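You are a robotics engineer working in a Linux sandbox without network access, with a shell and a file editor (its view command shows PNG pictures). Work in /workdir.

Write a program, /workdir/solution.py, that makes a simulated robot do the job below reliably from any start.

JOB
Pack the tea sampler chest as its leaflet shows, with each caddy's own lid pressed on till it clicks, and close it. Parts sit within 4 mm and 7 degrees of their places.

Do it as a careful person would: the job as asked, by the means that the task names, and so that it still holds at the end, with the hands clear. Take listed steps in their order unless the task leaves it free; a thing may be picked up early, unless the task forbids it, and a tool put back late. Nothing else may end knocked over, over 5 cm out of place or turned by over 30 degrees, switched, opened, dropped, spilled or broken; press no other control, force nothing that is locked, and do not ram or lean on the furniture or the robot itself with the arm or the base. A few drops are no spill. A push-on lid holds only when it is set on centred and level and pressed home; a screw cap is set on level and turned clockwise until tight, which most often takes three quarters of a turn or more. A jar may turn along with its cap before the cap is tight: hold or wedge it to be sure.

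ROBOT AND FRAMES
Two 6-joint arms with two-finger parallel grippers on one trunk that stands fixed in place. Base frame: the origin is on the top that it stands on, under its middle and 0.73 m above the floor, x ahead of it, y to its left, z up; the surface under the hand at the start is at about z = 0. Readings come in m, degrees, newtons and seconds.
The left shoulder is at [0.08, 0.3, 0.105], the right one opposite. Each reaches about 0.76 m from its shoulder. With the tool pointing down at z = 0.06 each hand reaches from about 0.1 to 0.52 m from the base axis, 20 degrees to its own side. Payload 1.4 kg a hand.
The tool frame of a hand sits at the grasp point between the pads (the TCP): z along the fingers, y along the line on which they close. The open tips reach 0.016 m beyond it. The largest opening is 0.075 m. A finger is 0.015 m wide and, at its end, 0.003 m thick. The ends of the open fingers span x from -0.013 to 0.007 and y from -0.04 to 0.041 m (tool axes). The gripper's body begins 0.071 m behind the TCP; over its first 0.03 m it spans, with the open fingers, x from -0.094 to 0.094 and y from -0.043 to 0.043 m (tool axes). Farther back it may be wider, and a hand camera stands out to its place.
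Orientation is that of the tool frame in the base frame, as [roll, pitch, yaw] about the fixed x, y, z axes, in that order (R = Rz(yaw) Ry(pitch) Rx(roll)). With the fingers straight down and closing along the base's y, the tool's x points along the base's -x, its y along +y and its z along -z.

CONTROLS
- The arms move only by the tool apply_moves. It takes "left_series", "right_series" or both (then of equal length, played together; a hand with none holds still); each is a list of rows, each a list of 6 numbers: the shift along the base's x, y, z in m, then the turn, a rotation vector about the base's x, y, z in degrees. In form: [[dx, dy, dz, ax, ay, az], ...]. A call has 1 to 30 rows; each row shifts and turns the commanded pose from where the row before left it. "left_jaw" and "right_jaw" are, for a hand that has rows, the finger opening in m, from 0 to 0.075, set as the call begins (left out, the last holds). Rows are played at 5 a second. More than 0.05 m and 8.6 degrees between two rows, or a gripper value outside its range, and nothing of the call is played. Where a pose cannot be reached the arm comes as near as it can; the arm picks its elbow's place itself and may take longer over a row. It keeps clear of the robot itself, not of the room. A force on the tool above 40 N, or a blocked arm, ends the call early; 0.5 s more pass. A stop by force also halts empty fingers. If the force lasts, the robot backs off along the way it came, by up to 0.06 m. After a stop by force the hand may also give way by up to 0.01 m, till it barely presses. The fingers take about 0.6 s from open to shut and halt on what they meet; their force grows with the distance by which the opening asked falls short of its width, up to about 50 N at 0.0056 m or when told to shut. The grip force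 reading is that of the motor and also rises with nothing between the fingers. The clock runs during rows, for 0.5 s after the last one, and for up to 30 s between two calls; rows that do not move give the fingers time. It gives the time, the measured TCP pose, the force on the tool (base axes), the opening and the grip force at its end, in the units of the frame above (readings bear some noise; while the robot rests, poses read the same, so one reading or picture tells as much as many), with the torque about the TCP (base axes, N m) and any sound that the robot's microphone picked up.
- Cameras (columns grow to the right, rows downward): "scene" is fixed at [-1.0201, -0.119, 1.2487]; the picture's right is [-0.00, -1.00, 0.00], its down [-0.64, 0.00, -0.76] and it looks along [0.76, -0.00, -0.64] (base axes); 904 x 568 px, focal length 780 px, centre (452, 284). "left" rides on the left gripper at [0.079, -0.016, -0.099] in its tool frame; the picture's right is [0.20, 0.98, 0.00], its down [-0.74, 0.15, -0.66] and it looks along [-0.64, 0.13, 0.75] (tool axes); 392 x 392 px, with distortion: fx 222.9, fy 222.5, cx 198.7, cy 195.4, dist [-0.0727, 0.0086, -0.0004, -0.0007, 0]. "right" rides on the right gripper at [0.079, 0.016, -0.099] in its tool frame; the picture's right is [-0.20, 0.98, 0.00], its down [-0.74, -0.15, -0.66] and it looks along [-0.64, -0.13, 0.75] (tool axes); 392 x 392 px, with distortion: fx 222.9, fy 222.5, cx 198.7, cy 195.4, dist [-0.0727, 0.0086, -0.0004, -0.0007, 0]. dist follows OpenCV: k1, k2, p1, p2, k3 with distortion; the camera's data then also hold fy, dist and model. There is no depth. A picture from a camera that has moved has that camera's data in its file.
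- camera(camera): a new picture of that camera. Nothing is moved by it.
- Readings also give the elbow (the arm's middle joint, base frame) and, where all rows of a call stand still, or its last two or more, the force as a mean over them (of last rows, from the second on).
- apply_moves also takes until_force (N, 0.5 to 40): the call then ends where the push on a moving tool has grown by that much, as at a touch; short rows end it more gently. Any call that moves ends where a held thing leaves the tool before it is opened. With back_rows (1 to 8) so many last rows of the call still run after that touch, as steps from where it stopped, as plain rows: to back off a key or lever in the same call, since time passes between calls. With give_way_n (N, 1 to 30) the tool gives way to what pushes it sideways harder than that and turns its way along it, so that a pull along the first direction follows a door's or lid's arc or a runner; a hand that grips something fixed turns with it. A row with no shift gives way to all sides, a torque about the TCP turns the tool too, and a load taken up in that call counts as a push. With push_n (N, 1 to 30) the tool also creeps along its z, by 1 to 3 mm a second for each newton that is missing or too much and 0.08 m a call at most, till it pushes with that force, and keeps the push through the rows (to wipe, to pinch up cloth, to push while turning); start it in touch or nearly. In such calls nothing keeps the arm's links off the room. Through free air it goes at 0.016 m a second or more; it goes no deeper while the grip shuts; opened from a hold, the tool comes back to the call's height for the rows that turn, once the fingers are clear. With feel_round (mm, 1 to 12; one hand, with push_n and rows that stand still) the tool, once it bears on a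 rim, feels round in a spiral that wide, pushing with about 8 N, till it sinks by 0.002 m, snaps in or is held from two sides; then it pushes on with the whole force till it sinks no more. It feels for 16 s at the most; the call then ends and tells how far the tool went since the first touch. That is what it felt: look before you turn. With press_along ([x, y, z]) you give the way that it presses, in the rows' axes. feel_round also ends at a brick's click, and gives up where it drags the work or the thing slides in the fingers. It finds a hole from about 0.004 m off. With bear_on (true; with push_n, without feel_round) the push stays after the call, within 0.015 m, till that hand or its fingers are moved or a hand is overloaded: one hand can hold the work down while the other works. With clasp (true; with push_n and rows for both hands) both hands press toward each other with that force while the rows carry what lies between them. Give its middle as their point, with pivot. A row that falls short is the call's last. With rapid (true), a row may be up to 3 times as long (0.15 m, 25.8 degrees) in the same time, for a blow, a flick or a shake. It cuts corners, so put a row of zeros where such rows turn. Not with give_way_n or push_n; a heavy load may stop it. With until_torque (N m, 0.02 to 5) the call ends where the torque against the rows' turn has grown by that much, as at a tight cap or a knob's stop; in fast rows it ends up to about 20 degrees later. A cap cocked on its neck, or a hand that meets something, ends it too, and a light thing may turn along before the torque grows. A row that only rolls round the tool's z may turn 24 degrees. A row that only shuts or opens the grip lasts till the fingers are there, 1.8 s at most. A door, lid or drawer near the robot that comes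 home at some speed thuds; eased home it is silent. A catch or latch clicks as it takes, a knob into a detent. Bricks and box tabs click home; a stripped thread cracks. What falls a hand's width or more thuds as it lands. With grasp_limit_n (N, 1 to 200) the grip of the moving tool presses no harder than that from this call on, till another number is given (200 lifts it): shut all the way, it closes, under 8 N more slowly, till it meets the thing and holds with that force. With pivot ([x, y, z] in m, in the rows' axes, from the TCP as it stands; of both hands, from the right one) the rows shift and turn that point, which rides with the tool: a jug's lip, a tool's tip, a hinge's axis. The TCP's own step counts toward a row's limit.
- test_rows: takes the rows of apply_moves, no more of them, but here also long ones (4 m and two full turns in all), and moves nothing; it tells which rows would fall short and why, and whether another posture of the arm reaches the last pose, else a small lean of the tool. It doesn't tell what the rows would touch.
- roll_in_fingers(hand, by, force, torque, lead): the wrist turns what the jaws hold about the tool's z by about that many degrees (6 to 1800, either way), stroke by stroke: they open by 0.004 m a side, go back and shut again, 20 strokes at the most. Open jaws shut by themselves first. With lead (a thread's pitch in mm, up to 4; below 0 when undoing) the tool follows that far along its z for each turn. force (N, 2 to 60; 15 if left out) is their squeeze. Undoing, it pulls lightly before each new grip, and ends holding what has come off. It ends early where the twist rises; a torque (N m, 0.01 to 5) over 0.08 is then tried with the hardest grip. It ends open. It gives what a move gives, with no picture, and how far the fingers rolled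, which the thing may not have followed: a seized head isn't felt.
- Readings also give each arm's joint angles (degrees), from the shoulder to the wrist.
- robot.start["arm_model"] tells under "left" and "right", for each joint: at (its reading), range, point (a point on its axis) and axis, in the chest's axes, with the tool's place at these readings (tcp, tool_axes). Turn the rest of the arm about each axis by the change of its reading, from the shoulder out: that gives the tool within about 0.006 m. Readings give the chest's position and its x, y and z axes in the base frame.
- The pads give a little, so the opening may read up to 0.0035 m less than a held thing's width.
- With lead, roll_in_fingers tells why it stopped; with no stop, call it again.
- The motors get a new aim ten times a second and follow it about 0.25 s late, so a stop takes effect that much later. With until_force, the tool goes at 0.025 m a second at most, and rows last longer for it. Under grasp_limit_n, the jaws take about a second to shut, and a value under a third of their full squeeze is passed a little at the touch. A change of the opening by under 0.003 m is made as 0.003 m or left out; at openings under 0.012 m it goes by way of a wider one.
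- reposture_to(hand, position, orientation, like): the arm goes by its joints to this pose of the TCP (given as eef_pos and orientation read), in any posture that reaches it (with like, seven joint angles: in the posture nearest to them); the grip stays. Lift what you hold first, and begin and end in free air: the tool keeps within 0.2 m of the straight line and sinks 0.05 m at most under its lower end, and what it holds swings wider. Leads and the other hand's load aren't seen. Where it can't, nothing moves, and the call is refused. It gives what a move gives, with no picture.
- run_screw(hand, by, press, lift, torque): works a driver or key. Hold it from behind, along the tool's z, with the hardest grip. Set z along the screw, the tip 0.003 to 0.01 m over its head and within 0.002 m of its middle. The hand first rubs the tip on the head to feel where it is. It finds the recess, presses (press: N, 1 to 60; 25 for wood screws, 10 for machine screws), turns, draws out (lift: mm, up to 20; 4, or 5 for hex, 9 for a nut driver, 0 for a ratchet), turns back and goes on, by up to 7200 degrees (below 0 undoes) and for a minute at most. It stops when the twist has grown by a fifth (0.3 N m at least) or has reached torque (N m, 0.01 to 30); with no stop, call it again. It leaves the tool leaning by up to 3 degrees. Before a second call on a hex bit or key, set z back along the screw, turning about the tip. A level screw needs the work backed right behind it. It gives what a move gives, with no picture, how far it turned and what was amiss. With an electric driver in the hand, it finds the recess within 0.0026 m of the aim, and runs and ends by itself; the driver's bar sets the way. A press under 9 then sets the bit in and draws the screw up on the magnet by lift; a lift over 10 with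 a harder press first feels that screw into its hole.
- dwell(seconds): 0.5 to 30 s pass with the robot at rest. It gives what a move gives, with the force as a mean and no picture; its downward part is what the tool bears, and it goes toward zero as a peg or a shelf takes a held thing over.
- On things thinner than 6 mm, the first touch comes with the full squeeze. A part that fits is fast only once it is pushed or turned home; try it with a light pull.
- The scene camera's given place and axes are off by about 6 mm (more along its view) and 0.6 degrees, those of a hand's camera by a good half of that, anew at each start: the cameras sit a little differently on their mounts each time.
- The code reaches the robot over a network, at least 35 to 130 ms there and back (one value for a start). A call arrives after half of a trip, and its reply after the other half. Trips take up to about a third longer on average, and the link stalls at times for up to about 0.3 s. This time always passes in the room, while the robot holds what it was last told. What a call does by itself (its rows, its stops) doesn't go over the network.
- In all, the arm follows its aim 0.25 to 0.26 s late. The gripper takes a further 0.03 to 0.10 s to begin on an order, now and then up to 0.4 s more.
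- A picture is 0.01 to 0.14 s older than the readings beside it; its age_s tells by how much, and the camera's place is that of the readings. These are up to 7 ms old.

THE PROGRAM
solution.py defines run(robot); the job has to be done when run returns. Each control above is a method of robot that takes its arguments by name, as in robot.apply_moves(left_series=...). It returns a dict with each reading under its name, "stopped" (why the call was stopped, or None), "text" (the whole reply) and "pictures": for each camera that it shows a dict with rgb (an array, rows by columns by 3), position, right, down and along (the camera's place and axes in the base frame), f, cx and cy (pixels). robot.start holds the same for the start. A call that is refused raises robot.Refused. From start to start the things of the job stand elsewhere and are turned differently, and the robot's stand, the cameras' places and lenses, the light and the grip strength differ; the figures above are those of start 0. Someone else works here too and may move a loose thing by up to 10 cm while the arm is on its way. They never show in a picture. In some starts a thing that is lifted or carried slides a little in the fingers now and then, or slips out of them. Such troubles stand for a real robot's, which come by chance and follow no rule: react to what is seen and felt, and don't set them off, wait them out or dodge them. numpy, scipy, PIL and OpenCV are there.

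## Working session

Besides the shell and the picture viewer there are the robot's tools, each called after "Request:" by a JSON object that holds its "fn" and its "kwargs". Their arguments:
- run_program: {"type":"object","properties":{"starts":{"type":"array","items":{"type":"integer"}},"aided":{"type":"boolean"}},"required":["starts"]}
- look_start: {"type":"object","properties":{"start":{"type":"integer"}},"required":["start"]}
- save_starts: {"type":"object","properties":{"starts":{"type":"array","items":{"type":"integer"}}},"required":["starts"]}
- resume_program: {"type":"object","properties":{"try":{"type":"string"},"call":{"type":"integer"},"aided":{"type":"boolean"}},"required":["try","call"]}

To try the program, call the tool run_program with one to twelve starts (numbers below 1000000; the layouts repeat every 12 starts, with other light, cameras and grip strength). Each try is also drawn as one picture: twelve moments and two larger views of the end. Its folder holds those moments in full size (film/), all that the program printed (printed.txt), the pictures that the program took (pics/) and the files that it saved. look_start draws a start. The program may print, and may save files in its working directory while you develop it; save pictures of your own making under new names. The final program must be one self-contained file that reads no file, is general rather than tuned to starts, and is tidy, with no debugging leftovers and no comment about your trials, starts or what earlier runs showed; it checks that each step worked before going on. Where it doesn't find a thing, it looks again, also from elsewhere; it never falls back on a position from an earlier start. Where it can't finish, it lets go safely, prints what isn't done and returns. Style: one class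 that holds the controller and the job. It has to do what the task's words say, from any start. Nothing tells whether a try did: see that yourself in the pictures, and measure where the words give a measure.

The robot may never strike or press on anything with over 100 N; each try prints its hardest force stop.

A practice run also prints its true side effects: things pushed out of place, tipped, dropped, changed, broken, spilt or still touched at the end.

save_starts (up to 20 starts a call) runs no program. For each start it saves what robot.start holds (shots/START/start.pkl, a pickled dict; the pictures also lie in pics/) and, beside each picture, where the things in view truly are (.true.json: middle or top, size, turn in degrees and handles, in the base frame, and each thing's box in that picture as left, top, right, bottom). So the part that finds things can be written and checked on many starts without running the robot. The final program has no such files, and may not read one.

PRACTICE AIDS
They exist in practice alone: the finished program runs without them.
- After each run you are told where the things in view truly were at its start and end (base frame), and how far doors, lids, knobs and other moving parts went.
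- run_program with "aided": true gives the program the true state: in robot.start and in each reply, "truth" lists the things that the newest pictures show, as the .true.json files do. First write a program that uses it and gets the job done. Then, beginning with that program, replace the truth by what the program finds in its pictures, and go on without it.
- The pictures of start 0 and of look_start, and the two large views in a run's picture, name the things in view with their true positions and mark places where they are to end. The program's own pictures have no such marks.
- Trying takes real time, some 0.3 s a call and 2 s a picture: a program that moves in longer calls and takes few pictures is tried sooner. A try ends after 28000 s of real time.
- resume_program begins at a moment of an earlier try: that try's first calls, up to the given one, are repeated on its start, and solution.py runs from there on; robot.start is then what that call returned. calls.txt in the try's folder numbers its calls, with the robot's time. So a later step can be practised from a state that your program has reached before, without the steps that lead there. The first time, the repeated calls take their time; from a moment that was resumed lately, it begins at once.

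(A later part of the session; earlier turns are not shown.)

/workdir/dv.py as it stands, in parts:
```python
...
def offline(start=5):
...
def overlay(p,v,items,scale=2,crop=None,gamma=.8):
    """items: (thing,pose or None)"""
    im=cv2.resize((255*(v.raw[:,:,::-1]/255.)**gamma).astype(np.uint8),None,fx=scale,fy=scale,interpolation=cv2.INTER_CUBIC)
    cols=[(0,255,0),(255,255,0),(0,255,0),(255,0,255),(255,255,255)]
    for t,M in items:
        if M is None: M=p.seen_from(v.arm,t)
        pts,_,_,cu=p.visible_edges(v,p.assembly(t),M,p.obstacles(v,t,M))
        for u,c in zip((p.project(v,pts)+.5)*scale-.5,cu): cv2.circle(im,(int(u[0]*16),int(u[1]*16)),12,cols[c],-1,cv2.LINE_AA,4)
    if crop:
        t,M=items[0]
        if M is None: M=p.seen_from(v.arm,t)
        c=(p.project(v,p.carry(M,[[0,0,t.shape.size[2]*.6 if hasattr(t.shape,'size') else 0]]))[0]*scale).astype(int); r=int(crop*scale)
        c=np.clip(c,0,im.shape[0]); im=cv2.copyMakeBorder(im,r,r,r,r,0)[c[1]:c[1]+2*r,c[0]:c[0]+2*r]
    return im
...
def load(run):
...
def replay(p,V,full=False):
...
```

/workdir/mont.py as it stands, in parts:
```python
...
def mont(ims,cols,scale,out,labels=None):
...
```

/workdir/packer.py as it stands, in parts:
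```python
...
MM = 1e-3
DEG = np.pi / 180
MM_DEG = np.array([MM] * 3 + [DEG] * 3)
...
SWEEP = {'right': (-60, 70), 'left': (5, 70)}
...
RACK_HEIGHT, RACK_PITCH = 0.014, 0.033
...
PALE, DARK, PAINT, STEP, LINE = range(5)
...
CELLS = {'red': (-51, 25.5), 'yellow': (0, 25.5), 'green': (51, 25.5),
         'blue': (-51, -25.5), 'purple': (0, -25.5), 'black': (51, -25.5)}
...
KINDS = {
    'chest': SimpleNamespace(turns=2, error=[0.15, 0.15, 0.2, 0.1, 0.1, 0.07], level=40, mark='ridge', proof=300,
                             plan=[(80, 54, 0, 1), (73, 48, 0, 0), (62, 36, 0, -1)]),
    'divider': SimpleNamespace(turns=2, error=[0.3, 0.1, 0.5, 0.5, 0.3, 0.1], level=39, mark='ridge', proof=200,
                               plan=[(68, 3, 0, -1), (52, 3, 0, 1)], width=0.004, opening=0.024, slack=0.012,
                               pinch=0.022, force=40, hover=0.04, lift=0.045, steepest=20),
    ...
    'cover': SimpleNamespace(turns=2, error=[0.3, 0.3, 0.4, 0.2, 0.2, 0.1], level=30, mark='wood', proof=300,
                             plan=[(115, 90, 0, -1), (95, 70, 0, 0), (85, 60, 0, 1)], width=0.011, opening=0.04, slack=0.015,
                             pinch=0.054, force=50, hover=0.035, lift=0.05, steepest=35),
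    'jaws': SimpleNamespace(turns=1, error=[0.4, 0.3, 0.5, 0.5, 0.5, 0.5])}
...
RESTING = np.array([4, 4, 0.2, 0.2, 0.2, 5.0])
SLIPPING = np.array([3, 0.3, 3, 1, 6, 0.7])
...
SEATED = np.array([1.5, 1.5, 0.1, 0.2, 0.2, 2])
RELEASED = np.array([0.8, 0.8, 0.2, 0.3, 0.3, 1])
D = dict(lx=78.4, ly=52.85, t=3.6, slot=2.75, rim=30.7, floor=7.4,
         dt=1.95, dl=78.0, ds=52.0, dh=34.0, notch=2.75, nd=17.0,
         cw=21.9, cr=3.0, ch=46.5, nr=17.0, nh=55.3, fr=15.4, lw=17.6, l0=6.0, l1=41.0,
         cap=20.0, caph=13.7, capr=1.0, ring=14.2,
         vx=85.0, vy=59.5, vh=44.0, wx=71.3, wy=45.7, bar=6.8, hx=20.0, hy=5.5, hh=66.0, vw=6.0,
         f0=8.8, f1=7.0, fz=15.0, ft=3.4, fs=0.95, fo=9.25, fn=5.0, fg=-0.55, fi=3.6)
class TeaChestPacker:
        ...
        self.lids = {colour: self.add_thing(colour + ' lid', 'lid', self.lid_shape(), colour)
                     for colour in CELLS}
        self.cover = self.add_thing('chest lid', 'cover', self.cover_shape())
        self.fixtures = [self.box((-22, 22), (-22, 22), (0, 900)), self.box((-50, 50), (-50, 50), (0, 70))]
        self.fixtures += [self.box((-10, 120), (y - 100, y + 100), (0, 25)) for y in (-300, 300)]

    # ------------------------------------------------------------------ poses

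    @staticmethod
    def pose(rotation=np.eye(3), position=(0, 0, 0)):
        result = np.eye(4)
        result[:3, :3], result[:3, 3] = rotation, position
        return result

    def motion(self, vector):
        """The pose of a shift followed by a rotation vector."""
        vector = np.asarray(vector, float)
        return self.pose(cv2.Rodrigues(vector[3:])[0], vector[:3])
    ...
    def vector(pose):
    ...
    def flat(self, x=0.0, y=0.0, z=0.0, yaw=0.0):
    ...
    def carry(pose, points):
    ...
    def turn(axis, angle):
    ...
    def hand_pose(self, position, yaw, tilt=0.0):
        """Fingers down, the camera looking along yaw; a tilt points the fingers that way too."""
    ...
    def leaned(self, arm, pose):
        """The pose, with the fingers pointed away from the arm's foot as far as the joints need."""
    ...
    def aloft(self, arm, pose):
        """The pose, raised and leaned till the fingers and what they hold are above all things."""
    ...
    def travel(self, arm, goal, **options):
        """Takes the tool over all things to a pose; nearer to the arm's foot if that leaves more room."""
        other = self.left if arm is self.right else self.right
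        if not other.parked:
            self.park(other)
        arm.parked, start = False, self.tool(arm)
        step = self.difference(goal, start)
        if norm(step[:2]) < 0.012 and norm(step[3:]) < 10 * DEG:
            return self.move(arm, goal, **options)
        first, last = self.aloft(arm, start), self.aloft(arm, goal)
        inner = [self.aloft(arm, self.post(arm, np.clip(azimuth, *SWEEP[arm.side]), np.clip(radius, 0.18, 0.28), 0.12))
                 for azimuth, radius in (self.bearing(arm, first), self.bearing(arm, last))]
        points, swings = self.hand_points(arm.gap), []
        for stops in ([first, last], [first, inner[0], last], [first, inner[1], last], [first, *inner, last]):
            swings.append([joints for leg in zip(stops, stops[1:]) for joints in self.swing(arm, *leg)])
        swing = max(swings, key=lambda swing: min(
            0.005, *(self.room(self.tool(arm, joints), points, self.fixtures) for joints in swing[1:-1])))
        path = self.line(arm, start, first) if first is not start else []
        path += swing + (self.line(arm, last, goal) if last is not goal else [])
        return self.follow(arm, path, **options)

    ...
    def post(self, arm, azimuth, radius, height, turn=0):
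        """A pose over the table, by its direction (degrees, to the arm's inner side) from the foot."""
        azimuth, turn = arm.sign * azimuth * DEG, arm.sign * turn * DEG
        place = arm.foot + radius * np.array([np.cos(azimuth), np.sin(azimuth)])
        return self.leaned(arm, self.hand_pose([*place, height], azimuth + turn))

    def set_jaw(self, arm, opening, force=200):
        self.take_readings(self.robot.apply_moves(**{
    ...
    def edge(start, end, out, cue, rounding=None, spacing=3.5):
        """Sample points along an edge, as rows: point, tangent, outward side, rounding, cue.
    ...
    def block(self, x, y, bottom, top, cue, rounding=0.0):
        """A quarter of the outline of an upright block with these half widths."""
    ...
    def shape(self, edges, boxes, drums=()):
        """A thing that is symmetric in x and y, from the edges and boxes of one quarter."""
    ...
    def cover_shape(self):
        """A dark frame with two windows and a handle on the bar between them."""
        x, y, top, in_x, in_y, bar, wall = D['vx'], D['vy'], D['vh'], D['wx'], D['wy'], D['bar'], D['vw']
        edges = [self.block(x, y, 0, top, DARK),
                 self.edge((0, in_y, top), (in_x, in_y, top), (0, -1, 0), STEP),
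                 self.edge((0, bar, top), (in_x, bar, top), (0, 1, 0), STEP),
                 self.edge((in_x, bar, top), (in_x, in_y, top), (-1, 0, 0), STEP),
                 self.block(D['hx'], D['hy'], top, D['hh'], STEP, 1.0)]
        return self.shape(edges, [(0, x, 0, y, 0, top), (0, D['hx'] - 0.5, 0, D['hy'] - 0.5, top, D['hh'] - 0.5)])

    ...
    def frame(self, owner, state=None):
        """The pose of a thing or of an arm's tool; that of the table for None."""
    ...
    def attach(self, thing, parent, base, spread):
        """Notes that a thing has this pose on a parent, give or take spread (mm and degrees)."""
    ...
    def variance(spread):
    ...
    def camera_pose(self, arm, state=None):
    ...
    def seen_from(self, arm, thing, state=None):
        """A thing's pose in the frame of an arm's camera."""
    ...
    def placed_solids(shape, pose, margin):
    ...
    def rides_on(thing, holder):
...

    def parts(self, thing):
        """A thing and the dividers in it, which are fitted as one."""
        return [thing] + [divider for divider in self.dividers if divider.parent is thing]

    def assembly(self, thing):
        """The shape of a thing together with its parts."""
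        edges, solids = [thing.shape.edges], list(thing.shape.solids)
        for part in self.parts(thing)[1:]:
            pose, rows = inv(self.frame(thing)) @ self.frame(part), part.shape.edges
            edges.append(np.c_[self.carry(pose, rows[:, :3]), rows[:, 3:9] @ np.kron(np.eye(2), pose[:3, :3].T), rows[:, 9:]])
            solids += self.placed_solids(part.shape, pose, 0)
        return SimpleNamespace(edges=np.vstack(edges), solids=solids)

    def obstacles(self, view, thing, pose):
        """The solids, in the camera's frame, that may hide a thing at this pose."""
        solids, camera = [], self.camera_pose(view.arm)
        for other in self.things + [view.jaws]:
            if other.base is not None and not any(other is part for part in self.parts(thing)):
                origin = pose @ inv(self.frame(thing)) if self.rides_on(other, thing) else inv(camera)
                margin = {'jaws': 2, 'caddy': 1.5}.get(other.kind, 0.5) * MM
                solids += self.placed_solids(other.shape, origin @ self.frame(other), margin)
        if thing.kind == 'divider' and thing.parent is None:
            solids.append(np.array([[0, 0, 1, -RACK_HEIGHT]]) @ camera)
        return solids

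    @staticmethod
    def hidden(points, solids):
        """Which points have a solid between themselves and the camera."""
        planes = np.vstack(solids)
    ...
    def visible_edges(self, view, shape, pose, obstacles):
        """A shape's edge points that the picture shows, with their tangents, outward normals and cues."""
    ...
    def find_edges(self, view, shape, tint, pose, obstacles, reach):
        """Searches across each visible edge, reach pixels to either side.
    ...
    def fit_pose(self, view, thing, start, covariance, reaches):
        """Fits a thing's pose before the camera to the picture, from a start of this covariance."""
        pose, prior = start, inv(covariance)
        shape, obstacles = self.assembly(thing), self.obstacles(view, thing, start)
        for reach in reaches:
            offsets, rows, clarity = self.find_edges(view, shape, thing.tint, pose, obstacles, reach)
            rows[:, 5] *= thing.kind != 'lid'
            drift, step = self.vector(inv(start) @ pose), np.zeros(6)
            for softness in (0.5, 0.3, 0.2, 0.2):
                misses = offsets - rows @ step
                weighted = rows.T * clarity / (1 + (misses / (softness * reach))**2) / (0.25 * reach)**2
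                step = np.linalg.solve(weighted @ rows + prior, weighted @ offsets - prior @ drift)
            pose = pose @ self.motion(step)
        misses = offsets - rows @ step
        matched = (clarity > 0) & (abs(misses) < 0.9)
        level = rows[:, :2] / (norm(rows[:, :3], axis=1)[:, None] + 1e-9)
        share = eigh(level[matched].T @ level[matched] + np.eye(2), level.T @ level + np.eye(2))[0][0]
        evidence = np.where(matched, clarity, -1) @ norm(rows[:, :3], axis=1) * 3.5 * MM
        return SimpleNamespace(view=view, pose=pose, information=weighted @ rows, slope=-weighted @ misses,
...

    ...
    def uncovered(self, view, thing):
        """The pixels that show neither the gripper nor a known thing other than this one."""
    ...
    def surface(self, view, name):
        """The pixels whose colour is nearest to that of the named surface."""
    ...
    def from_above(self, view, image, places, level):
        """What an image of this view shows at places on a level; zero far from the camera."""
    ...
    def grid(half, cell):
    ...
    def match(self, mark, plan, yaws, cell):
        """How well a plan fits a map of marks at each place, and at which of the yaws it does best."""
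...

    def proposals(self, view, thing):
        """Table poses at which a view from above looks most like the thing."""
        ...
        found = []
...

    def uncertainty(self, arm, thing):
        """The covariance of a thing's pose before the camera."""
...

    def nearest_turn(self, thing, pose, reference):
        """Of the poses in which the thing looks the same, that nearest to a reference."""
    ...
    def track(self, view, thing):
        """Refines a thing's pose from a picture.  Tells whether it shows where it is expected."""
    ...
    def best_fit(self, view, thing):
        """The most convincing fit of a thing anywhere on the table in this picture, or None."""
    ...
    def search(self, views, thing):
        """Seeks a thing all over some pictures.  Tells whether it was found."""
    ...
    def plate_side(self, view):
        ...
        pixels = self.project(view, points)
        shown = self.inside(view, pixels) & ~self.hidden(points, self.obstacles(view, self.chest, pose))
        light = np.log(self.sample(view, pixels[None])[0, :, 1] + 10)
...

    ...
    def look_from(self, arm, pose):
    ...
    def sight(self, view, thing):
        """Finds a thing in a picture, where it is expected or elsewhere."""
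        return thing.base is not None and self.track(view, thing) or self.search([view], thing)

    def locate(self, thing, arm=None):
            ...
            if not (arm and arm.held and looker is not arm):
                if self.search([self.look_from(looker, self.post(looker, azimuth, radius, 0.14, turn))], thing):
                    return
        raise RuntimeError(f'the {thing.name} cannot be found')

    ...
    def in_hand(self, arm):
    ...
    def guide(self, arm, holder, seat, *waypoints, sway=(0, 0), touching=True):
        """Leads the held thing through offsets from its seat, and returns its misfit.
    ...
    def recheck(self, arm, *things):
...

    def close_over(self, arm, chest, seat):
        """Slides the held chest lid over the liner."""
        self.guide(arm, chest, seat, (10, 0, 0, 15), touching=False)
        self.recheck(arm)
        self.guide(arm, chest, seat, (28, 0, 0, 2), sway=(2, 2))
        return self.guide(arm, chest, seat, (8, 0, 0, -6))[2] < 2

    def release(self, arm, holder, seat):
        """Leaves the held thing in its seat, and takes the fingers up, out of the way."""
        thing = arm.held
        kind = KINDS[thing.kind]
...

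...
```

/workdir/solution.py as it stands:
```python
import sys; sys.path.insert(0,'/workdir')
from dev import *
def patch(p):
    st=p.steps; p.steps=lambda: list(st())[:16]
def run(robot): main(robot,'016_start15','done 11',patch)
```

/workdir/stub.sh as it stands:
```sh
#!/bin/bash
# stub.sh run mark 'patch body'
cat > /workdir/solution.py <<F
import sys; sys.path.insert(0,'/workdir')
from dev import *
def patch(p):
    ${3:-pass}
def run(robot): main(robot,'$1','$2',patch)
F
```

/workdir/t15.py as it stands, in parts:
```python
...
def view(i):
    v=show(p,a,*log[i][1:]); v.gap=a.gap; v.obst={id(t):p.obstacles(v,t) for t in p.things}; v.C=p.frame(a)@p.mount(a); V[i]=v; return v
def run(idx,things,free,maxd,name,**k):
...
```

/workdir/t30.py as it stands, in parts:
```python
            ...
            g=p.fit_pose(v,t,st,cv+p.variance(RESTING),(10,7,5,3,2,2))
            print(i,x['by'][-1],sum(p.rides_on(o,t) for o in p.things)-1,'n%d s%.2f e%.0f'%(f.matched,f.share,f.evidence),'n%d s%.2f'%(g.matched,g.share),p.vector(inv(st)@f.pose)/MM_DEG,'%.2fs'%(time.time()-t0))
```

View /workdir/v/a.png

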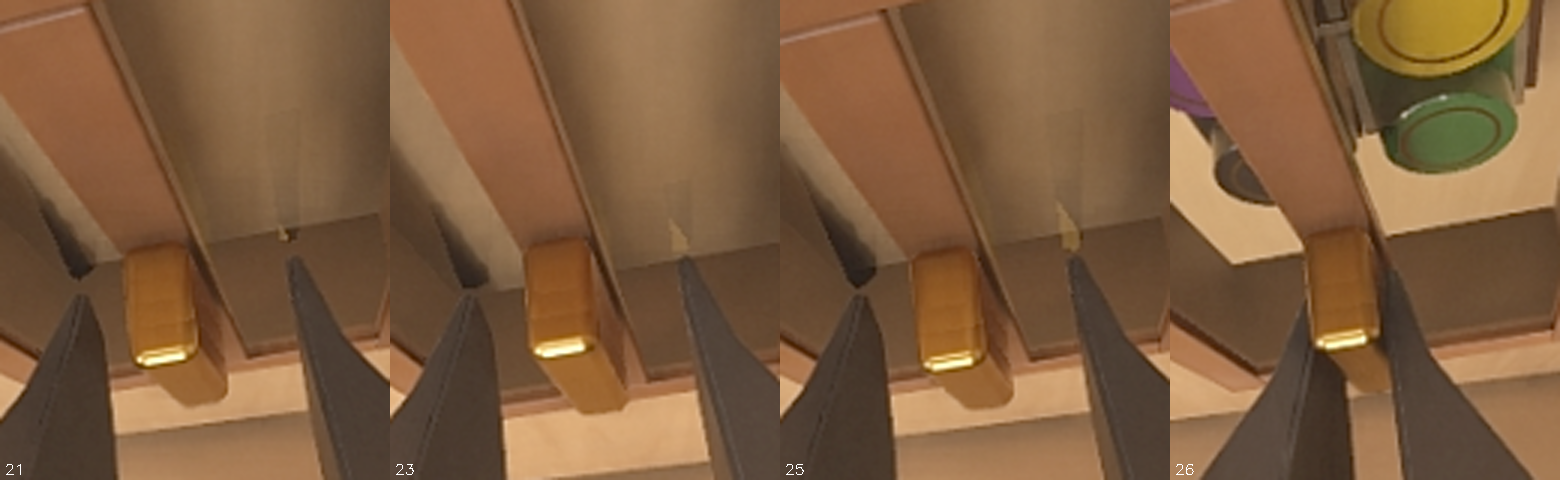

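```bash
cd /workdir && cat > moved.py <<'E'
import pickle,glob,sys,numpy as np,os
for r in sorted(sum((glob.glob('runs/'+a) for a in sys.argv[1:]),[])):
    if not os.path.exists(r+'/views.pkl'): continue
    V=pickle.load(open(r+'/views.pkl','rb')); last={}
    L={n:x for n,_,_,x in pickle.load(open(r+'/log.pkl','rb'))} if os.path.exists(r+'/log.pkl') else {}
    for i,v in enumerate(V):
        for t in v['truth'] or []:
            k=t['name']
            if 'short' in k: continue
            if k in last:
                j,o=last[k]; d=np.subtract(t['centre'],o['centre'])
                if np.hypot(*d[:2])>.015 and abs(d[2])<.002:
                    print(r,k,'views',j,i,'calls',V[j]['n'],v['n'],v['by'][-2:],(d*1000).round(),'yaw',o['yaw'],t['yaw'],'at',o['centre'][:2])
            last[k]=(i,t)
E
python moved.py '0*'
```

```text
runs/008_start14 sampler chest views 11 12 calls 24 26 ['<module>', 'run'] [49. 24.  0.] yaw -52.0 -48.0 at [0.345, -0.195]
runs/008_start14 sampler chest views 12 13 calls 26 29 ['<module>', 'run'] [23. 11.  0.] yaw -48.0 -48.0 at [0.394, -0.171]
runs/014_start15 small green caddy views 11 12 calls 206 208 ['locate', 'look_from'] [-33. -53.   1.] yaw 6.0 21.0 at [0.289, -0.278]
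runs/014_start15 small green caddy views 12 13 calls 208 210 ['locate', 'look_from'] [ -7. 100.  -1.] yaw 21.0 -9.0 at [0.256, -0.331]
runs/014_start15 small green caddy views 14 15 calls 212 214 ['locate', 'look_from'] [  -4. -153.   -1.] yaw 10.0 -16.0 at [0.41, -0.243]
runs/014_start15 small green caddy views 15 16 calls 214 216 ['locate', 'look_from'] [ -86. -108.   -2.] yaw -16.0 -38.0 at [0.406, -0.396]
runs/014_start15 small green caddy views 16 17 calls 216 218 ['locate', 'look_from'] [-86. 141.   1.] yaw -38.0 -21.0 at [0.32, -0.504]
runs/014_start15 small green caddy views 19 20 calls 222 224 ['locate', 'look_from'] [ 61. 130.  -1.] yaw 59.0 61.0 at [0.153, -0.16]
runs/014_start15 small green caddy views 20 21 calls 224 226 ['locate', 'look_from'] [107. -98.  -1.] yaw 61.0 35.0 at [0.214, -0.03]
runs/014_start15 small green caddy views 22 23 calls 228 230 ['locate', 'look_from'] [ -80. -110.   -2.] yaw -60.0 -83.0 at [0.403, -0.394]
runs/014_start15 small green caddy views 23 24 calls 230 232 ['locate', 'look_from'] [-89. 141.   0.] yaw -83.0 -66.0 at [0.323, -0.504]
runs/014_start15 small green caddy views 26 27 calls 236 238 ['locate', 'look_from'] [ 61. 126.  -2.] yaw 14.0 16.0 at [0.153, -0.158]
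runs/014_start15 small green caddy views 27 28 calls 238 240 ['locate', 'look_from'] [106. -94.   0.] yaw 16.0 -10.0 at [0.214, -0.032]
runs/014_start15 small green caddy views 28 29 calls 240 242 ['locate', 'look_from'] [  83. -269.    1.] yaw -10.0 29.0 at [0.32, -0.126]
runs/014_start15 small green caddy views 33 34 calls 250 252 ['locate', 'look_from'] [ 60. 127.  -2.] yaw 104.0 107.0 at [0.153, -0.159]
runs/014_start15 small green caddy views 34 35 calls 252 254 ['locate', 'look_from'] [110. -94.   0.] yaw 107.0 79.0 at [0.213, -0.032]
runs/017_start15 glazed chest lid views 33 34 calls 375 377 ['locate', 'look_from'] [  0. 122.   0.] yaw -21.0 19.0 at [0.234, -0.365]
runs/017_start15 glazed chest lid views 37 38 calls 383 385 ['locate', 'look_from'] [  81. -268.    0.] yaw 35.0 -61.0 at [0.32, -0.127]
runs/017_start15 glazed chest lid views 43 44 calls 395 397 ['locate', 'look_from'] [108. -96.   0.] yaw 16.0 -11.0 at [0.213, -0.031]
runs/017_start15 glazed chest lid views 48 49 calls 405 407 ['locate', 'look_from'] [-82.  84.   0.] yaw 65.0 104.0 at [0.235, -0.244]
runs/017_start15 glazed chest lid views 49 50 calls 407 409 ['locate', 'look_from'] [ 61. 129.   0.] yaw 104.0 106.0 at [0.153, -0.16]
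```

```bash
cd /workdir && python - <<'E'
s=open('packer.py').read()
s=s.replace("return self.shape(edges, [(0, x, 0, y, 0, top), (0, D['hx'] - 0.5, 0, D['hy'] - 0.5, top, D['hh'] - 0.5)])",
"""return self.shape(edges, [(x - wall, x, 0, y, 0, top), (0, x, y - wall, y, 0, top), (0, x, 0, bar, top - 5, top),
                                  (in_x, x, 0, y, top - 5, top), (0, x, in_y, y, top - 5, top),
                                  (0, D['hx'] - 0.5, 0, D['hy'] - 0.5, top, D['hh'] - 0.5)])""")
s=s.replace("width=0.011, opening=0.04, slack=0.015,\n                             pinch=0.054","width=0.012, opening=0.04, slack=0.015,\n                             pinch=0.0565")
s=s.replace("hy=5.5","hy=6.0")
open('packer.py','w').write(s)
E
cat > t32.py <<'E'
from dv import *
import sys
p=offline(0); V=load(sys.argv[1]); v=replay(p,V[int(sys.argv[2])],True)
for t in [p.cover,p.chest,*p.lids.values()]:
    st,cv=p.seen_from(v.arm,t),p.uncertainty(v.arm,t)
    f=p.fit_pose(v,t,st,cv+p.variance(SEATED),(3,2,2))
    print(t.name,'n%d s%.2f e%.0f'%(f.matched,f.share,f.evidence),p.vector(inv(st)@f.pose)/MM_DEG, p.track(v,t))
mont([overlay(p,v,[(t,None) for t in [p.cover,p.chest,*p.lids.values()]],3.5)[:750]],1,1,'v/a.png',[''])
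E
python t32.py 017_start15 26
```

```text
chest lid n225 s0.82 e1370 [ 0.2  0.1 -0.3 -0.   0.1  0.2] True
chest n52 s0.48 e141 [ 0.7 -0.7 -0.4 -0.   0.3 -0.1] False
red lid n0 s1.00 e0 [ 0. -0.  0. -0. -0. -0.] False
yellow lid n38 s0.55 e82 [ 0.1 -0.1 -0.6  0.3  0.8 -0. ] True
green lid n47 s0.75 e112 [-0.5 -0.4 -0.7  0.3  0.7 -0. ] True
blue lid n0 s1.00 e0 [ 0.  0.  0. -0. -0.  0.] False
purple lid n20 s0.83 e64 [-0.8 -0.5  0.1  0.5 -0.2  0. ] True
black lid n19 s0.76 e43 [ 0.4  0.5 -0.   0.8  0.5  0. ] False
```

View /workdir/v/a.png

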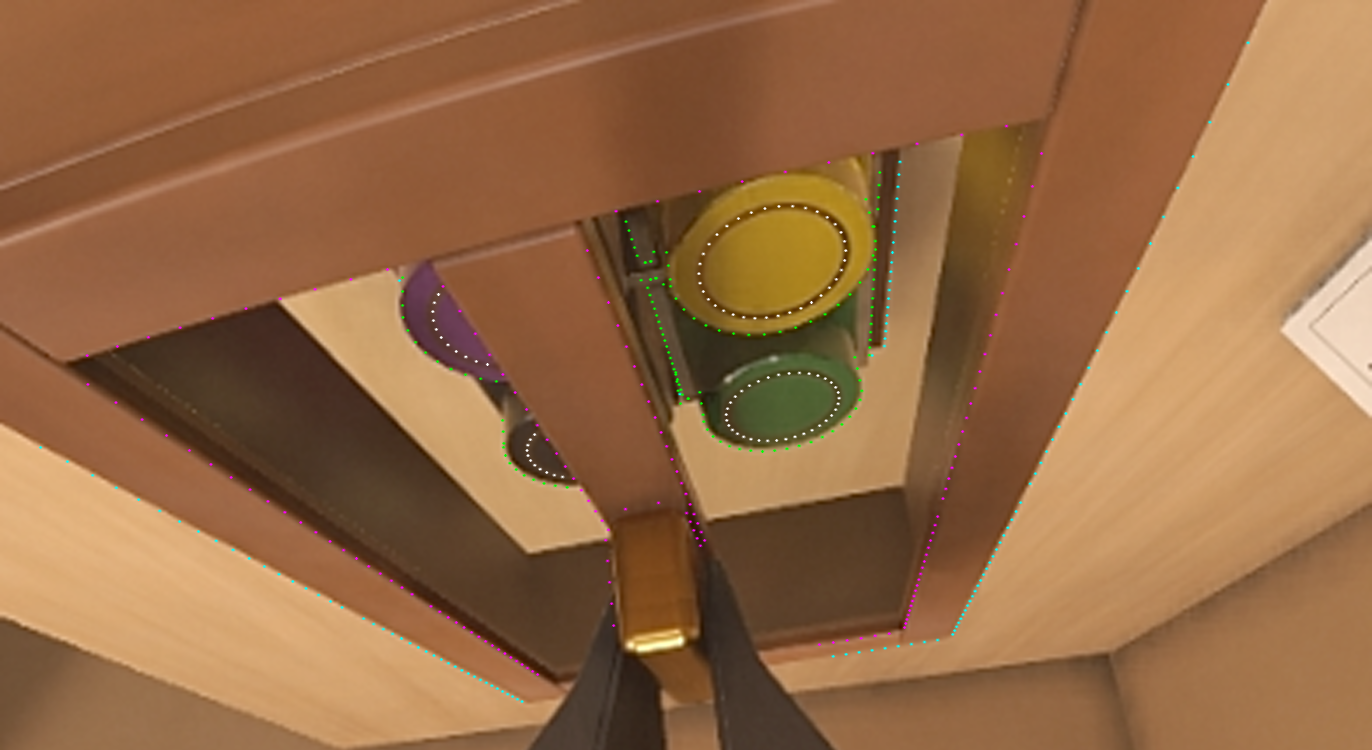

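```bash
cd /workdir && python - <<'E'
s=open('packer.py').read()
s=s.replace("""                 self.block(D['hx'], D['hy'], top, D['hh'], STEP, 1.0)]""","""                 self.edge((0, y - wall, 0), (x - wall, y - wall, 0), (0, -1, -1), DARK, 0),
                 self.edge((x - wall, 0, 0), (x - wall, y - wall, 0), (-1, 0, -1), DARK, 0),
                 self.block(D['hx'], D['hy'], top, D['hh'], STEP, 1.0)]""")
open('packer.py','w').write(s)
E
cat > t33.py <<'E'
from dv import *
p=offline(0); V=load('017_start15')
for w in (5,5.5,6,6.5,7):
  P.D['vw']=w; p.cover.shape=p.cover_shape(); out=[]
  for i in (26,28,30,33,36,40):
    v=replay(p,V[i],True); t=p.cover
    st,cv=p.seen_from(v.arm,t),p.uncertainty(v.arm,t)
    f=p.fit_pose(v,t,st,cv+p.variance(SLIPPING),(3,2,2))
    sh=p.assembly(t); ob=p.obstacles(v,t,f.pose)
    off,rows,wt=p.find_edges(v,sh,t.tint,f.pose,ob,3); pts=p.carry(inv(f.pose),p.visible_edges(v,sh,f.pose,ob)[0])/MM
    m=(abs(pts[:,2])<.1)&(wt>.5); e=m&(abs(abs(pts[:,0])-85+w)<.1); a=m&(abs(pts[:,1]-59.5+w)<.1); b=m&(abs(pts[:,1]+59.5-w)<.1)
    out.append([f.matched]+[np.median(off[k]/abs(rows[k,j]))/MM if k.any() else np.nan for k,j in((e,0),(a,1),(b,1))])
  print(w,np.nanmean(out,0),np.nanstd(out,0))
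E
python t33.py
```

```text
5 [90.7 -0.1 -0.4 -0.2] [96.9  0.   0.7  0.3]
5.5 [90.5 -0.4 -0.6 -0.2] [97.   0.3  0.6  0.3]
6 [83.2 -0.8 -0.5 -0.4] [86.8  0.4  0.3  0.2]
6.5 [76.2 -1.4 -0.4 -0.4] [75.8  0.6  0.8  0.4]
7 [76.2 -1.7 -0.4 -0.4] [73.7  0.4  0.8  0.6]
```

```bash
cd /workdir && python ov.py 017_start15 1.2 0,260,0,392 27:16 28:16 30:16 33:16 36:16 40:16; grep -n '!!' runs/017_start15/dev.txt | tail -5
```

```text
16:  !! #273 t515.1 None {'heard': 'snap'}
38:  !! #292 t544.9 None {'heard': 'snap'}
60:  !! #311 t575.1 None {'heard': 'snap'}
82:  !! #330 t602.7 None {'heard': 'snap'}
```

View /workdir/v/a.png

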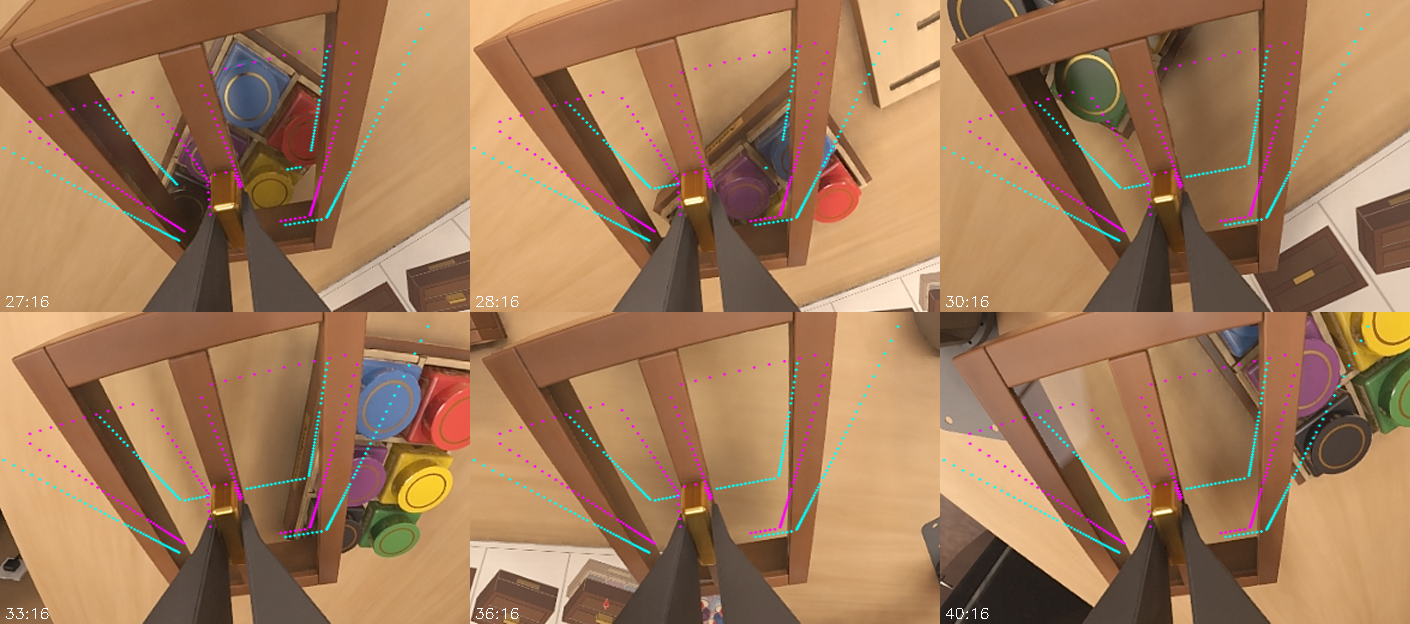

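```bash
cd /workdir && sed -i 's/for i in (26,28,30,33,36,40)/for i in (20,22,24,26)/; s/np.nanmean(out,0),np.nanstd(out,0)/np.array(out).ravel()/' t33.py && python t33.py
```

```text
5 [279.   -0.    nan   1.8 232.    0.2   nan   nan 277.   -0.    nan   nan 307.   -0.1   0.2   0.1]
5.5 [280.   -0.3   nan   nan 231.   -0.1   nan   0.9 278.   -0.3   nan   nan 307.   -0.1  -0.3  -0.3]
6 [281.   -0.6   nan   nan 234.   -0.4   nan   1.1 276.   -0.8   nan   nan 277.   -0.4  -0.8  -0.7]
6.5 [278.   -1.2   nan   nan 232.   -0.9   nan   0.4 274.   -1.4   nan   nan 245.   -0.8  -1.3  -1.2]
7 [271.   -1.7   nan   nan 228.   -1.4   nan   0.8 258.   -1.9   nan   nan 240.   -1.3  -1.8  -1.7]
```

```bash
cd /workdir && python - <<'E'
s=open('packer.py').read()
s=s.replace("vw=6.0","vw=5.1")
old=s[s.index("    def proposals(self, view, thing):"):s.index("    def uncertainty(")]
new='''    def match_packed(self, view, places, cell):
        """How well the colours of the packed caddies fit the chest at each place, and at which yaw."""
        shown, yaws = self.uncovered(view, self.chest), np.arange(0, 360, 4) * DEG
        scores = np.zeros((len(yaws), *places.shape[:2]), np.float32)
        for colour, caddy in self.caddies.items():
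            if caddy.parent is self.chest:
                mark = cv2.blur(self.from_above(view, self.surface(view, colour) * shown, places, 0.055), (22, 22))
                for score, yaw in zip(scores, yaws):
                    shift = self.turn(2, yaw)[1::-1, :2] @ CELLS[colour] * MM / cell
                    score += np.roll(mark, -shift.round().astype(int), (0, 1)) / 4
        return scores.max(0), yaws[scores.argmax(0)]

    def peaks(self, scores, yaws, places, height):
        """The poses at the best few places of a map of scores."""
        found = []
        while len(found) < 4 and scores.max() > 0.12:
            best = np.unravel_index(scores.argmax(), scores.shape)
            found.append(self.flat(*places[best], height, yaws[best]))
            scores[norm(places - places[best], axis=2) < 0.025] = 0
        return found

    def proposals(self, view, thing):
        """Table poses at which a view from above looks most like the thing."""
        kind, camera, cell = KINDS[thing.kind], self.camera_pose(view.arm), 2 * MM
        places = camera[:2, 3] + 0.12 * camera[:2, 2] / norm(camera[:2, 2]) + self.grid(150, cell)
        marked = view.rgb.mean(2) if kind.mark == 'ridge' else self.surface(view, kind.mark or thing.colour)
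        mark, shown, paper = (self.from_above(view, image, places, kind.level * MM)
                              for image in (marked, self.uncovered(view, thing), self.surface(view, 'paper')))
        if kind.mark == 'ridge':
            mark = cv2.morphologyEx(np.log(mark + 10), cv2.MORPH_TOPHAT, np.ones((5, 5))).clip(0, 0.25) / 0.25
        mark = np.where(shown > 0.5, mark, 0.3 if kind.mark else 0) * (cv2.blur(paper * shown, (45, 45)) < 0.3)
        yaws = np.arange(-90, 90, 4) * DEG if kind.mark else [0.0]
        found = self.peaks(*self.match(cv2.GaussianBlur(mark, (0, 0), 1), kind.plan, yaws, cell), places, thing.rest)
        if thing is self.chest:
            return found + self.peaks(*self.match_packed(view, places, cell), places, 0)[:2]
        if thing.kind == 'caddy':
            return [pose @ self.flat(yaw=turn * DEG) for pose in found for turn in range(0, 90, 18)]
        if thing.kind == 'divider':
            racked = [self.frame(other) for other in self.dividers if other.parent is None and other.base is not None]
            return [pose @ self.flat(y=groove * RACK_PITCH) for pose in racked[:1] + found[:3] for groove in range(-2, 3)]
        return found

'''
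s=s.replace(old,new)
s=s.replace('''        return thing.base is not None and self.track(view, thing) or self.search([view], thing)
''','''        if thing is self.chest and view.arm.held is self.cover:
            if sum(self.track(view, part) for part in (thing, *self.lids.values())) > 1:
                return True
        return thing.base is not None and self.track(view, thing) or self.search([view], thing)
''')
s=s.replace("""                if self.search([self.look_from(looker, self.post(looker, azimuth, radius, 0.14, turn))], thing):
""","""                if self.sight(self.look_from(looker, self.post(looker, azimuth, radius, 0.14, turn)), thing):
""")
s=s.replace('''        place = arm.foot + radius * np.array([np.cos(azimuth), np.sin(azimuth)])
        return self.leaned(arm, self.hand_pose([*place, height], azimuth + turn))
''','''        place = arm.foot + radius * np.array([np.cos(azimuth), np.sin(azimuth)])
        tilt = np.arctan2(*-(self.in_hand(arm)[::2, 2][:2])) if arm.held else 0.0
        return self.aloft(arm, self.leaned(arm, self.hand_pose([*place, height], azimuth + turn, tilt)))
''')
s=s.replace("inner = [self.aloft(arm, self.post(arm, np.clip(azimuth, *SWEEP[arm.side]), np.clip(radius, 0.18, 0.28), 0.12))","inner = [self.post(arm, np.clip(azimuth, *SWEEP[arm.side]), np.clip(radius, 0.18, 0.28), 0.12)")
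open('packer.py','w').write(s)
E
cat > t34.py <<'E'
from dv import *
import sys,time
p=offline(0)
for t in (0,20,-30):
    g=p.hand_pose([0,0,0],0,t*DEG); print(t,np.arctan2(*-(inv(g)[::2,2][:2]))/DEG)
for run in sys.argv[1:]:
    V=load(run)
    for i,x in enumerate(V):
        if x['by'][-1] in('bring','seated') or (x['by'][-2]=='locate' and run[:3]=='014' and i<22):
            v=replay(p,x,True); t=p.chest; t0=time.time(); C=p.frame(t)
            [p.attach(d,t,d.base,RELEASED) for d in p.dividers if d.parent is t]
            p.attach(t,None,p.flat(.05,.03)@C@p.flat(yaw=.2),RESTING)
            f=p.best_fit(v,t)
            print(i,x['by'][-1],sum(p.rides_on(o,t) for o in p.things)-1,f and ('n%d s%.2f e%.0f'%(f.matched,f.share,f.evidence),p.vector(inv(C)@p.camera_pose(v.arm)@f.pose)/MM_DEG),'%.2fs'%(time.time()-t0))
            if i>24: break
E
python t34.py 014_start15 017_start15
```

```text
0 0.0
20 20.0
-30 -29.999999999999996
0 bring 6 ('n271 s0.63 e989', array([ 0.6, -0. , -0.4, -0.5, -0.1, -0.1])) 0.81s
2 seated 7 None 0.71s
5 bring 7 ('n256 s0.71 e710', array([ 0.2, -0.1,  0.9, -0.3,  0.7, -0.1])) 0.78s
7 seated 8 None 0.78s
10 bring 8 ('n159 s0.59 e321', array([ 1.3,  0.6,  0.2,  0.3,  0.1, -0.2])) 0.68s
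11 look_from 8 ('n189 s0.92 e684', array([0.6, 0.5, 0.2, 0.2, 0.2, 0. ])) 0.73s
12 look_from 8 ('n96 s0.86 e302', array([ 0.9, -0.5,  0.3, -0.1,  0.2,  0. ])) 0.79s
13 look_from 8 None 0.79s
14 look_from 8 None 0.67s
15 look_from 8 None 0.70s
16 look_from 8 None 0.77s
17 look_from 8 None 0.80s
18 look_from 8 None 0.75s
19 look_from 8 None 0.76s
20 look_from 8 None 0.78s
21 look_from 8 None 0.83s
2 bring 11 None 0.78s
4 seated 12 ('n118 s0.63 e377', array([-0.2, -0.7, -0.2,  0. ,  0.3,  0.2])) 0.77s
7 bring 12 ('n219 s0.84 e754', array([ 0. ,  0.1, -0.5,  0.6, -0.1,  0.1])) 0.78s
9 seated 13 ('n242 s0.86 e846', array([ 0.2, -0.4, -0.2,  0.6,  0. ,  0. ])) 0.79s
12 bring 13 ('n206 s0.86 e951', array([ 0.4, -0.1, -0.1,  0.7,  0.2, -0. ])) 0.78s
14 seated 14 ('n185 s0.66 e573', array([-0.4, -0.9,  0.6, -0.4,  0.4,  0.1])) 0.79s
17 bring 14 ('n136 s0.58 e392', array([ 0.7,  0.3, -0.7, -1.7, -0.3,  0.1])) 0.75s
19 seated 15 ('n161 s0.72 e601', array([-0.7, -0.4, -0.4, -0.5,  0.2,  0.1])) 0.73s
26 bring 15 None 0.61s
```

```bash
cd /workdir && cat > t35.py <<'E'
from dv import *
import sys,time
p=offline(0); V=load(sys.argv[1]); ims=[];labs=[]
for i in map(int,sys.argv[2:]):
    v=replay(p,V[i],True); t=p.chest; C=p.frame(t)
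    [p.attach(d,t,d.base,RELEASED) for d in p.dividers if d.parent is t]
    pr=p.proposals(v,t); e=[p.vector(inv(C)@p.nearest_turn(t,q,C))/MM_DEG for q in pr]; k=np.argmin([norm(x) for x in e])
    st=inv(p.camera_pose(v.arm))@p.nearest_turn(t,pr[k],C)
    f=p.fit_pose(v,t,st,p.uncertainty(v.arm,t)+p.variance(RESTING*[2,2,1,1,1,2]),(16,11,7,4,3,2,2))
    g=p.fit_pose(v,t,p.seen_from(v.arm,t),p.uncertainty(v.arm,t)+p.variance(RESTING),(3,2,2))
    print(i,k,len(pr),e[k][[0,1,5]],'n%d s%.2f e%.0f'%(f.matched,f.share,f.evidence),(p.vector(inv(C)@p.camera_pose(v.arm)@f.pose)/MM_DEG)[[0,1,5]],'| true n%d s%.2f e%.0f'%(g.matched,g.share,g.evidence))
    ims.append(overlay(p,v,[(t,f.pose)],1.2)[:330]);labs.append(str(i))
mont(ims,3,1,'v/a.png',labs)
E
python t35.py 014_start15 2 7 13 14 15 18
```

```text
2 4 6 [-14.9   2.9  -1.2] n220 s0.23 e618 [-9.3  2.3  0.1] | true n351 s0.94 e1830
7 4 6 [-7.9 -4.8 -1.3] n174 s0.54 e145 [ 0.5 -0.5 -0.1] | true n305 s0.92 e1598
13 1 6 [ -69.4 -100.9    0.7] n68 s0.11 e-449 [ -70.4 -102.     0.4] | true n230 s0.99 e775
14 0 4 [127.1   1.1  88.7] n51 s0.14 e-413 [128.7   8.   91.2] | true n207 s0.87 e849
15 0 4 [153.7  16.2   0.7] n49 s0.16 e-539 [155.   19.8  -0.1] | true n110 s0.79 e475
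18 4 6 [-10.6 -10.7   2.7] n76 s0.90 e211 [0.5 0.  0. ] | true n206 s0.93 e706
```

View /workdir/v/a.png

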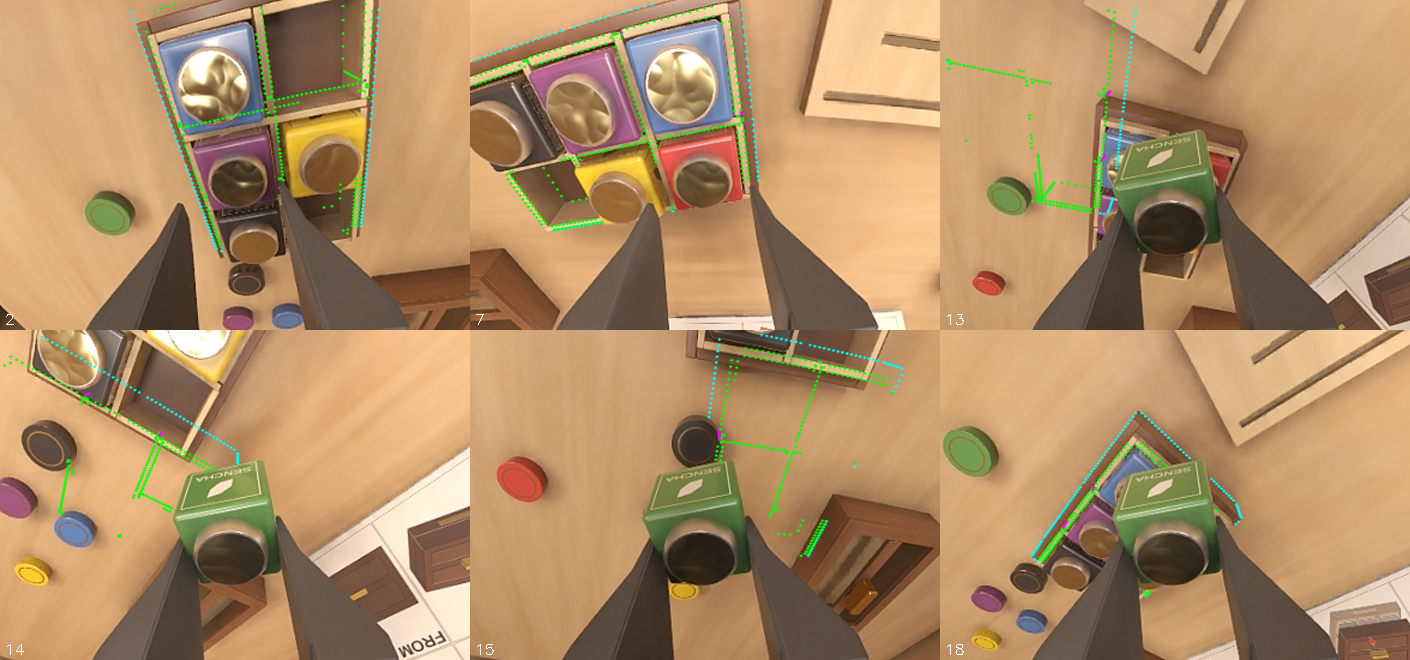

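```bash
cd /workdir && python - <<'E'
s=open('packer.py').read()
old=s[s.index("    def parts(self, thing):"):s.index("    @staticmethod\n    def hidden(")]
new='''    def assembly(self, thing):
        """The shape of a thing with what rides on it: dividers add their edges, all else only hides."""
        edges, solids = [thing.shape.edges], list(thing.shape.solids)
        for rider in self.things:
            if self.rides_on(rider.parent, thing):
                pose, rows = inv(self.frame(thing)) @ self.frame(rider), rider.shape.edges
                solids += self.placed_solids(rider.shape, pose, 0 if rider.kind == 'divider' else MM)
                if rider.kind == 'divider':
                    directions = rows[:, 3:9] @ np.kron(np.eye(2), pose[:3, :3].T)
                    edges.append(np.c_[self.carry(pose, rows[:, :3]), directions, rows[:, 9:]])
        return SimpleNamespace(edges=np.vstack(edges), solids=solids)

    def obstacles(self, view, thing):
        """The solids, in the camera's frame, that may hide a thing."""
        solids, camera = [], self.camera_pose(view.arm)
        for other in self.things + [view.jaws]:
            if other.base is not None and not self.rides_on(other, thing):
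                solids += self.placed_solids(other.shape, inv(camera) @ self.frame(other),
                                             2 * MM if other is view.jaws else 0.5 * MM)
        if thing.kind == 'divider' and thing.parent is None:
            solids.append(np.array([[0, 0, 1, -RACK_HEIGHT]]) @ camera)
        return solids

'''
s=s.replace(old,new)
s=s.replace("self.obstacles(view, thing, start)","self.obstacles(view, thing)").replace("self.obstacles(view, self.chest, pose))","self.obstacles(view, self.chest))")
old=s[s.index("    def close_over("):s.index("    def release(")]
new='''    def close_over(self, arm, chest, seat):
        """Slides the held chest lid over the caddies and the liner."""
        self.guide(arm, chest, seat, (5, 0, 0, 40), touching=False)
        self.recheck(arm, *self.lids.values())
        self.guide(arm, chest, seat, (10, 0, 0, 15), touching=False)
        self.recheck(arm, *self.lids.values())
        self.guide(arm, chest, seat, (24, 0, 0, 2), sway=(1.5, 1.5))
        return self.guide(arm, chest, seat, (8, 0, 0, -5))[2] < 2.5

'''
s=s.replace(old,new)
open('packer.py','w').write(s)
s=open('dv.py').read()
s=s.replace("p.obstacles(v,t,M)","p.obstacles(v,t)")
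open('dv.py','w').write(s)
E
python t35.py 014_start15 2 7 18; ./stub.sh 017_start15 'done 15'
```

```text
2 4 6 [-14.9   2.9  -1.2] n262 s0.24 e612 [-9.3  2.2  0.1] | true n402 s0.87 e1973
7 4 6 [-7.9 -4.8 -1.3] n362 s0.90 e1797 [ 0.4 -0.5 -0.1] | true n363 s0.90 e1808
18 4 6 [-10.6 -10.7   2.7] n215 s0.92 e728 [ 0.5  0.1 -0. ] | true n215 s0.92 e728
```

Request:
{"fn": "resume_program", "kwargs": {"try": "017_start15", "call": 335, "aided": true}}

```text
start 15: the program ran to its end; ended at 642 s after 20 calls; force stops 0; side effects: none; picture: runs/018_start15/film.png
truly, at the start (base frame, m): sampler chest middle [0.312, -0.278, 0.02], turned -34.0 degrees; long divider middle [0.153, -0.137, 0.022], turned -51.0 degrees; short divider middle [0.102, -0.179, 0.022], turned -51.0 degrees; short divider middle [0.127, -0.158, 0.022], turned -51.0 degrees; small red caddy middle [0.251, 0.024, 0.028], turned -50.0 degrees; small yellow caddy middle [0.283, -0.102, 0.028], turned -56.0 degrees; small green caddy middle [0.187, 0.094, 0.028], turned -25.0 degrees; small blue caddy middle [0.132, -0.012, 0.028], turned -26.0 degrees; small purple caddy middle [0.329, -0.041, 0.028], turned -64.0 degrees; small black caddy middle [0.209, -0.062, 0.028], turned -47.0 degrees; glazed chest lid middle [0.61, -0.311, 0.033], turned -38.0 degrees; red caddy lid middle [0.353, -0.554, 0.007], turned -38.0 degrees; yellow caddy lid middle [0.55, -0.501, 0.007], turned -69.0 degrees; green caddy lid middle [0.253, -0.416, 0.007], turned -64.0 degrees; blue caddy lid middle [0.489, -0.416, 0.007], turned -46.0 degrees; purple caddy lid middle [0.448, -0.463, 0.007], turned -69.0 degrees
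truly, at the end (base frame, m): sampler chest middle [0.31, -0.277, 0.02], turned -35.0 degrees; long divider middle [0.31, -0.277, 0.023], turned 145.0 degrees; small red caddy middle [0.286, -0.226, 0.034], turned -125.0 degrees; small yellow caddy middle [0.327, -0.256, 0.034], turned -126.0 degrees; small green caddy middle [0.365, -0.285, 0.034], turned -35.0 degrees; small blue caddy middle [0.253, -0.267, 0.034], turned -36.0 degrees; small purple caddy middle [0.294, -0.298, 0.034], turned 144.0 degrees; small black caddy middle [0.335, -0.327, 0.034], turned -125.0 degrees; glazed chest lid middle [0.31, -0.277, 0.063], turned -35.0 degrees; red caddy lid middle [0.286, -0.226, 0.059], turned 14.0 degrees; yellow caddy lid middle [0.327, -0.256, 0.059], turned -41.0 degrees; green caddy lid middle [0.365, -0.285, 0.059], turned -23.0 degrees; blue caddy lid middle [0.253, -0.267, 0.059], turned -62.0 degrees; purple caddy lid middle [0.294, -0.298, 0.059], turned -44.0 degrees; black caddy lid middle [0.335, -0.327, 0.059], turned -74.0 degrees; divider rack middle [0.127, -0.158, 0.007], turned -49.0 degrees
DONE
```

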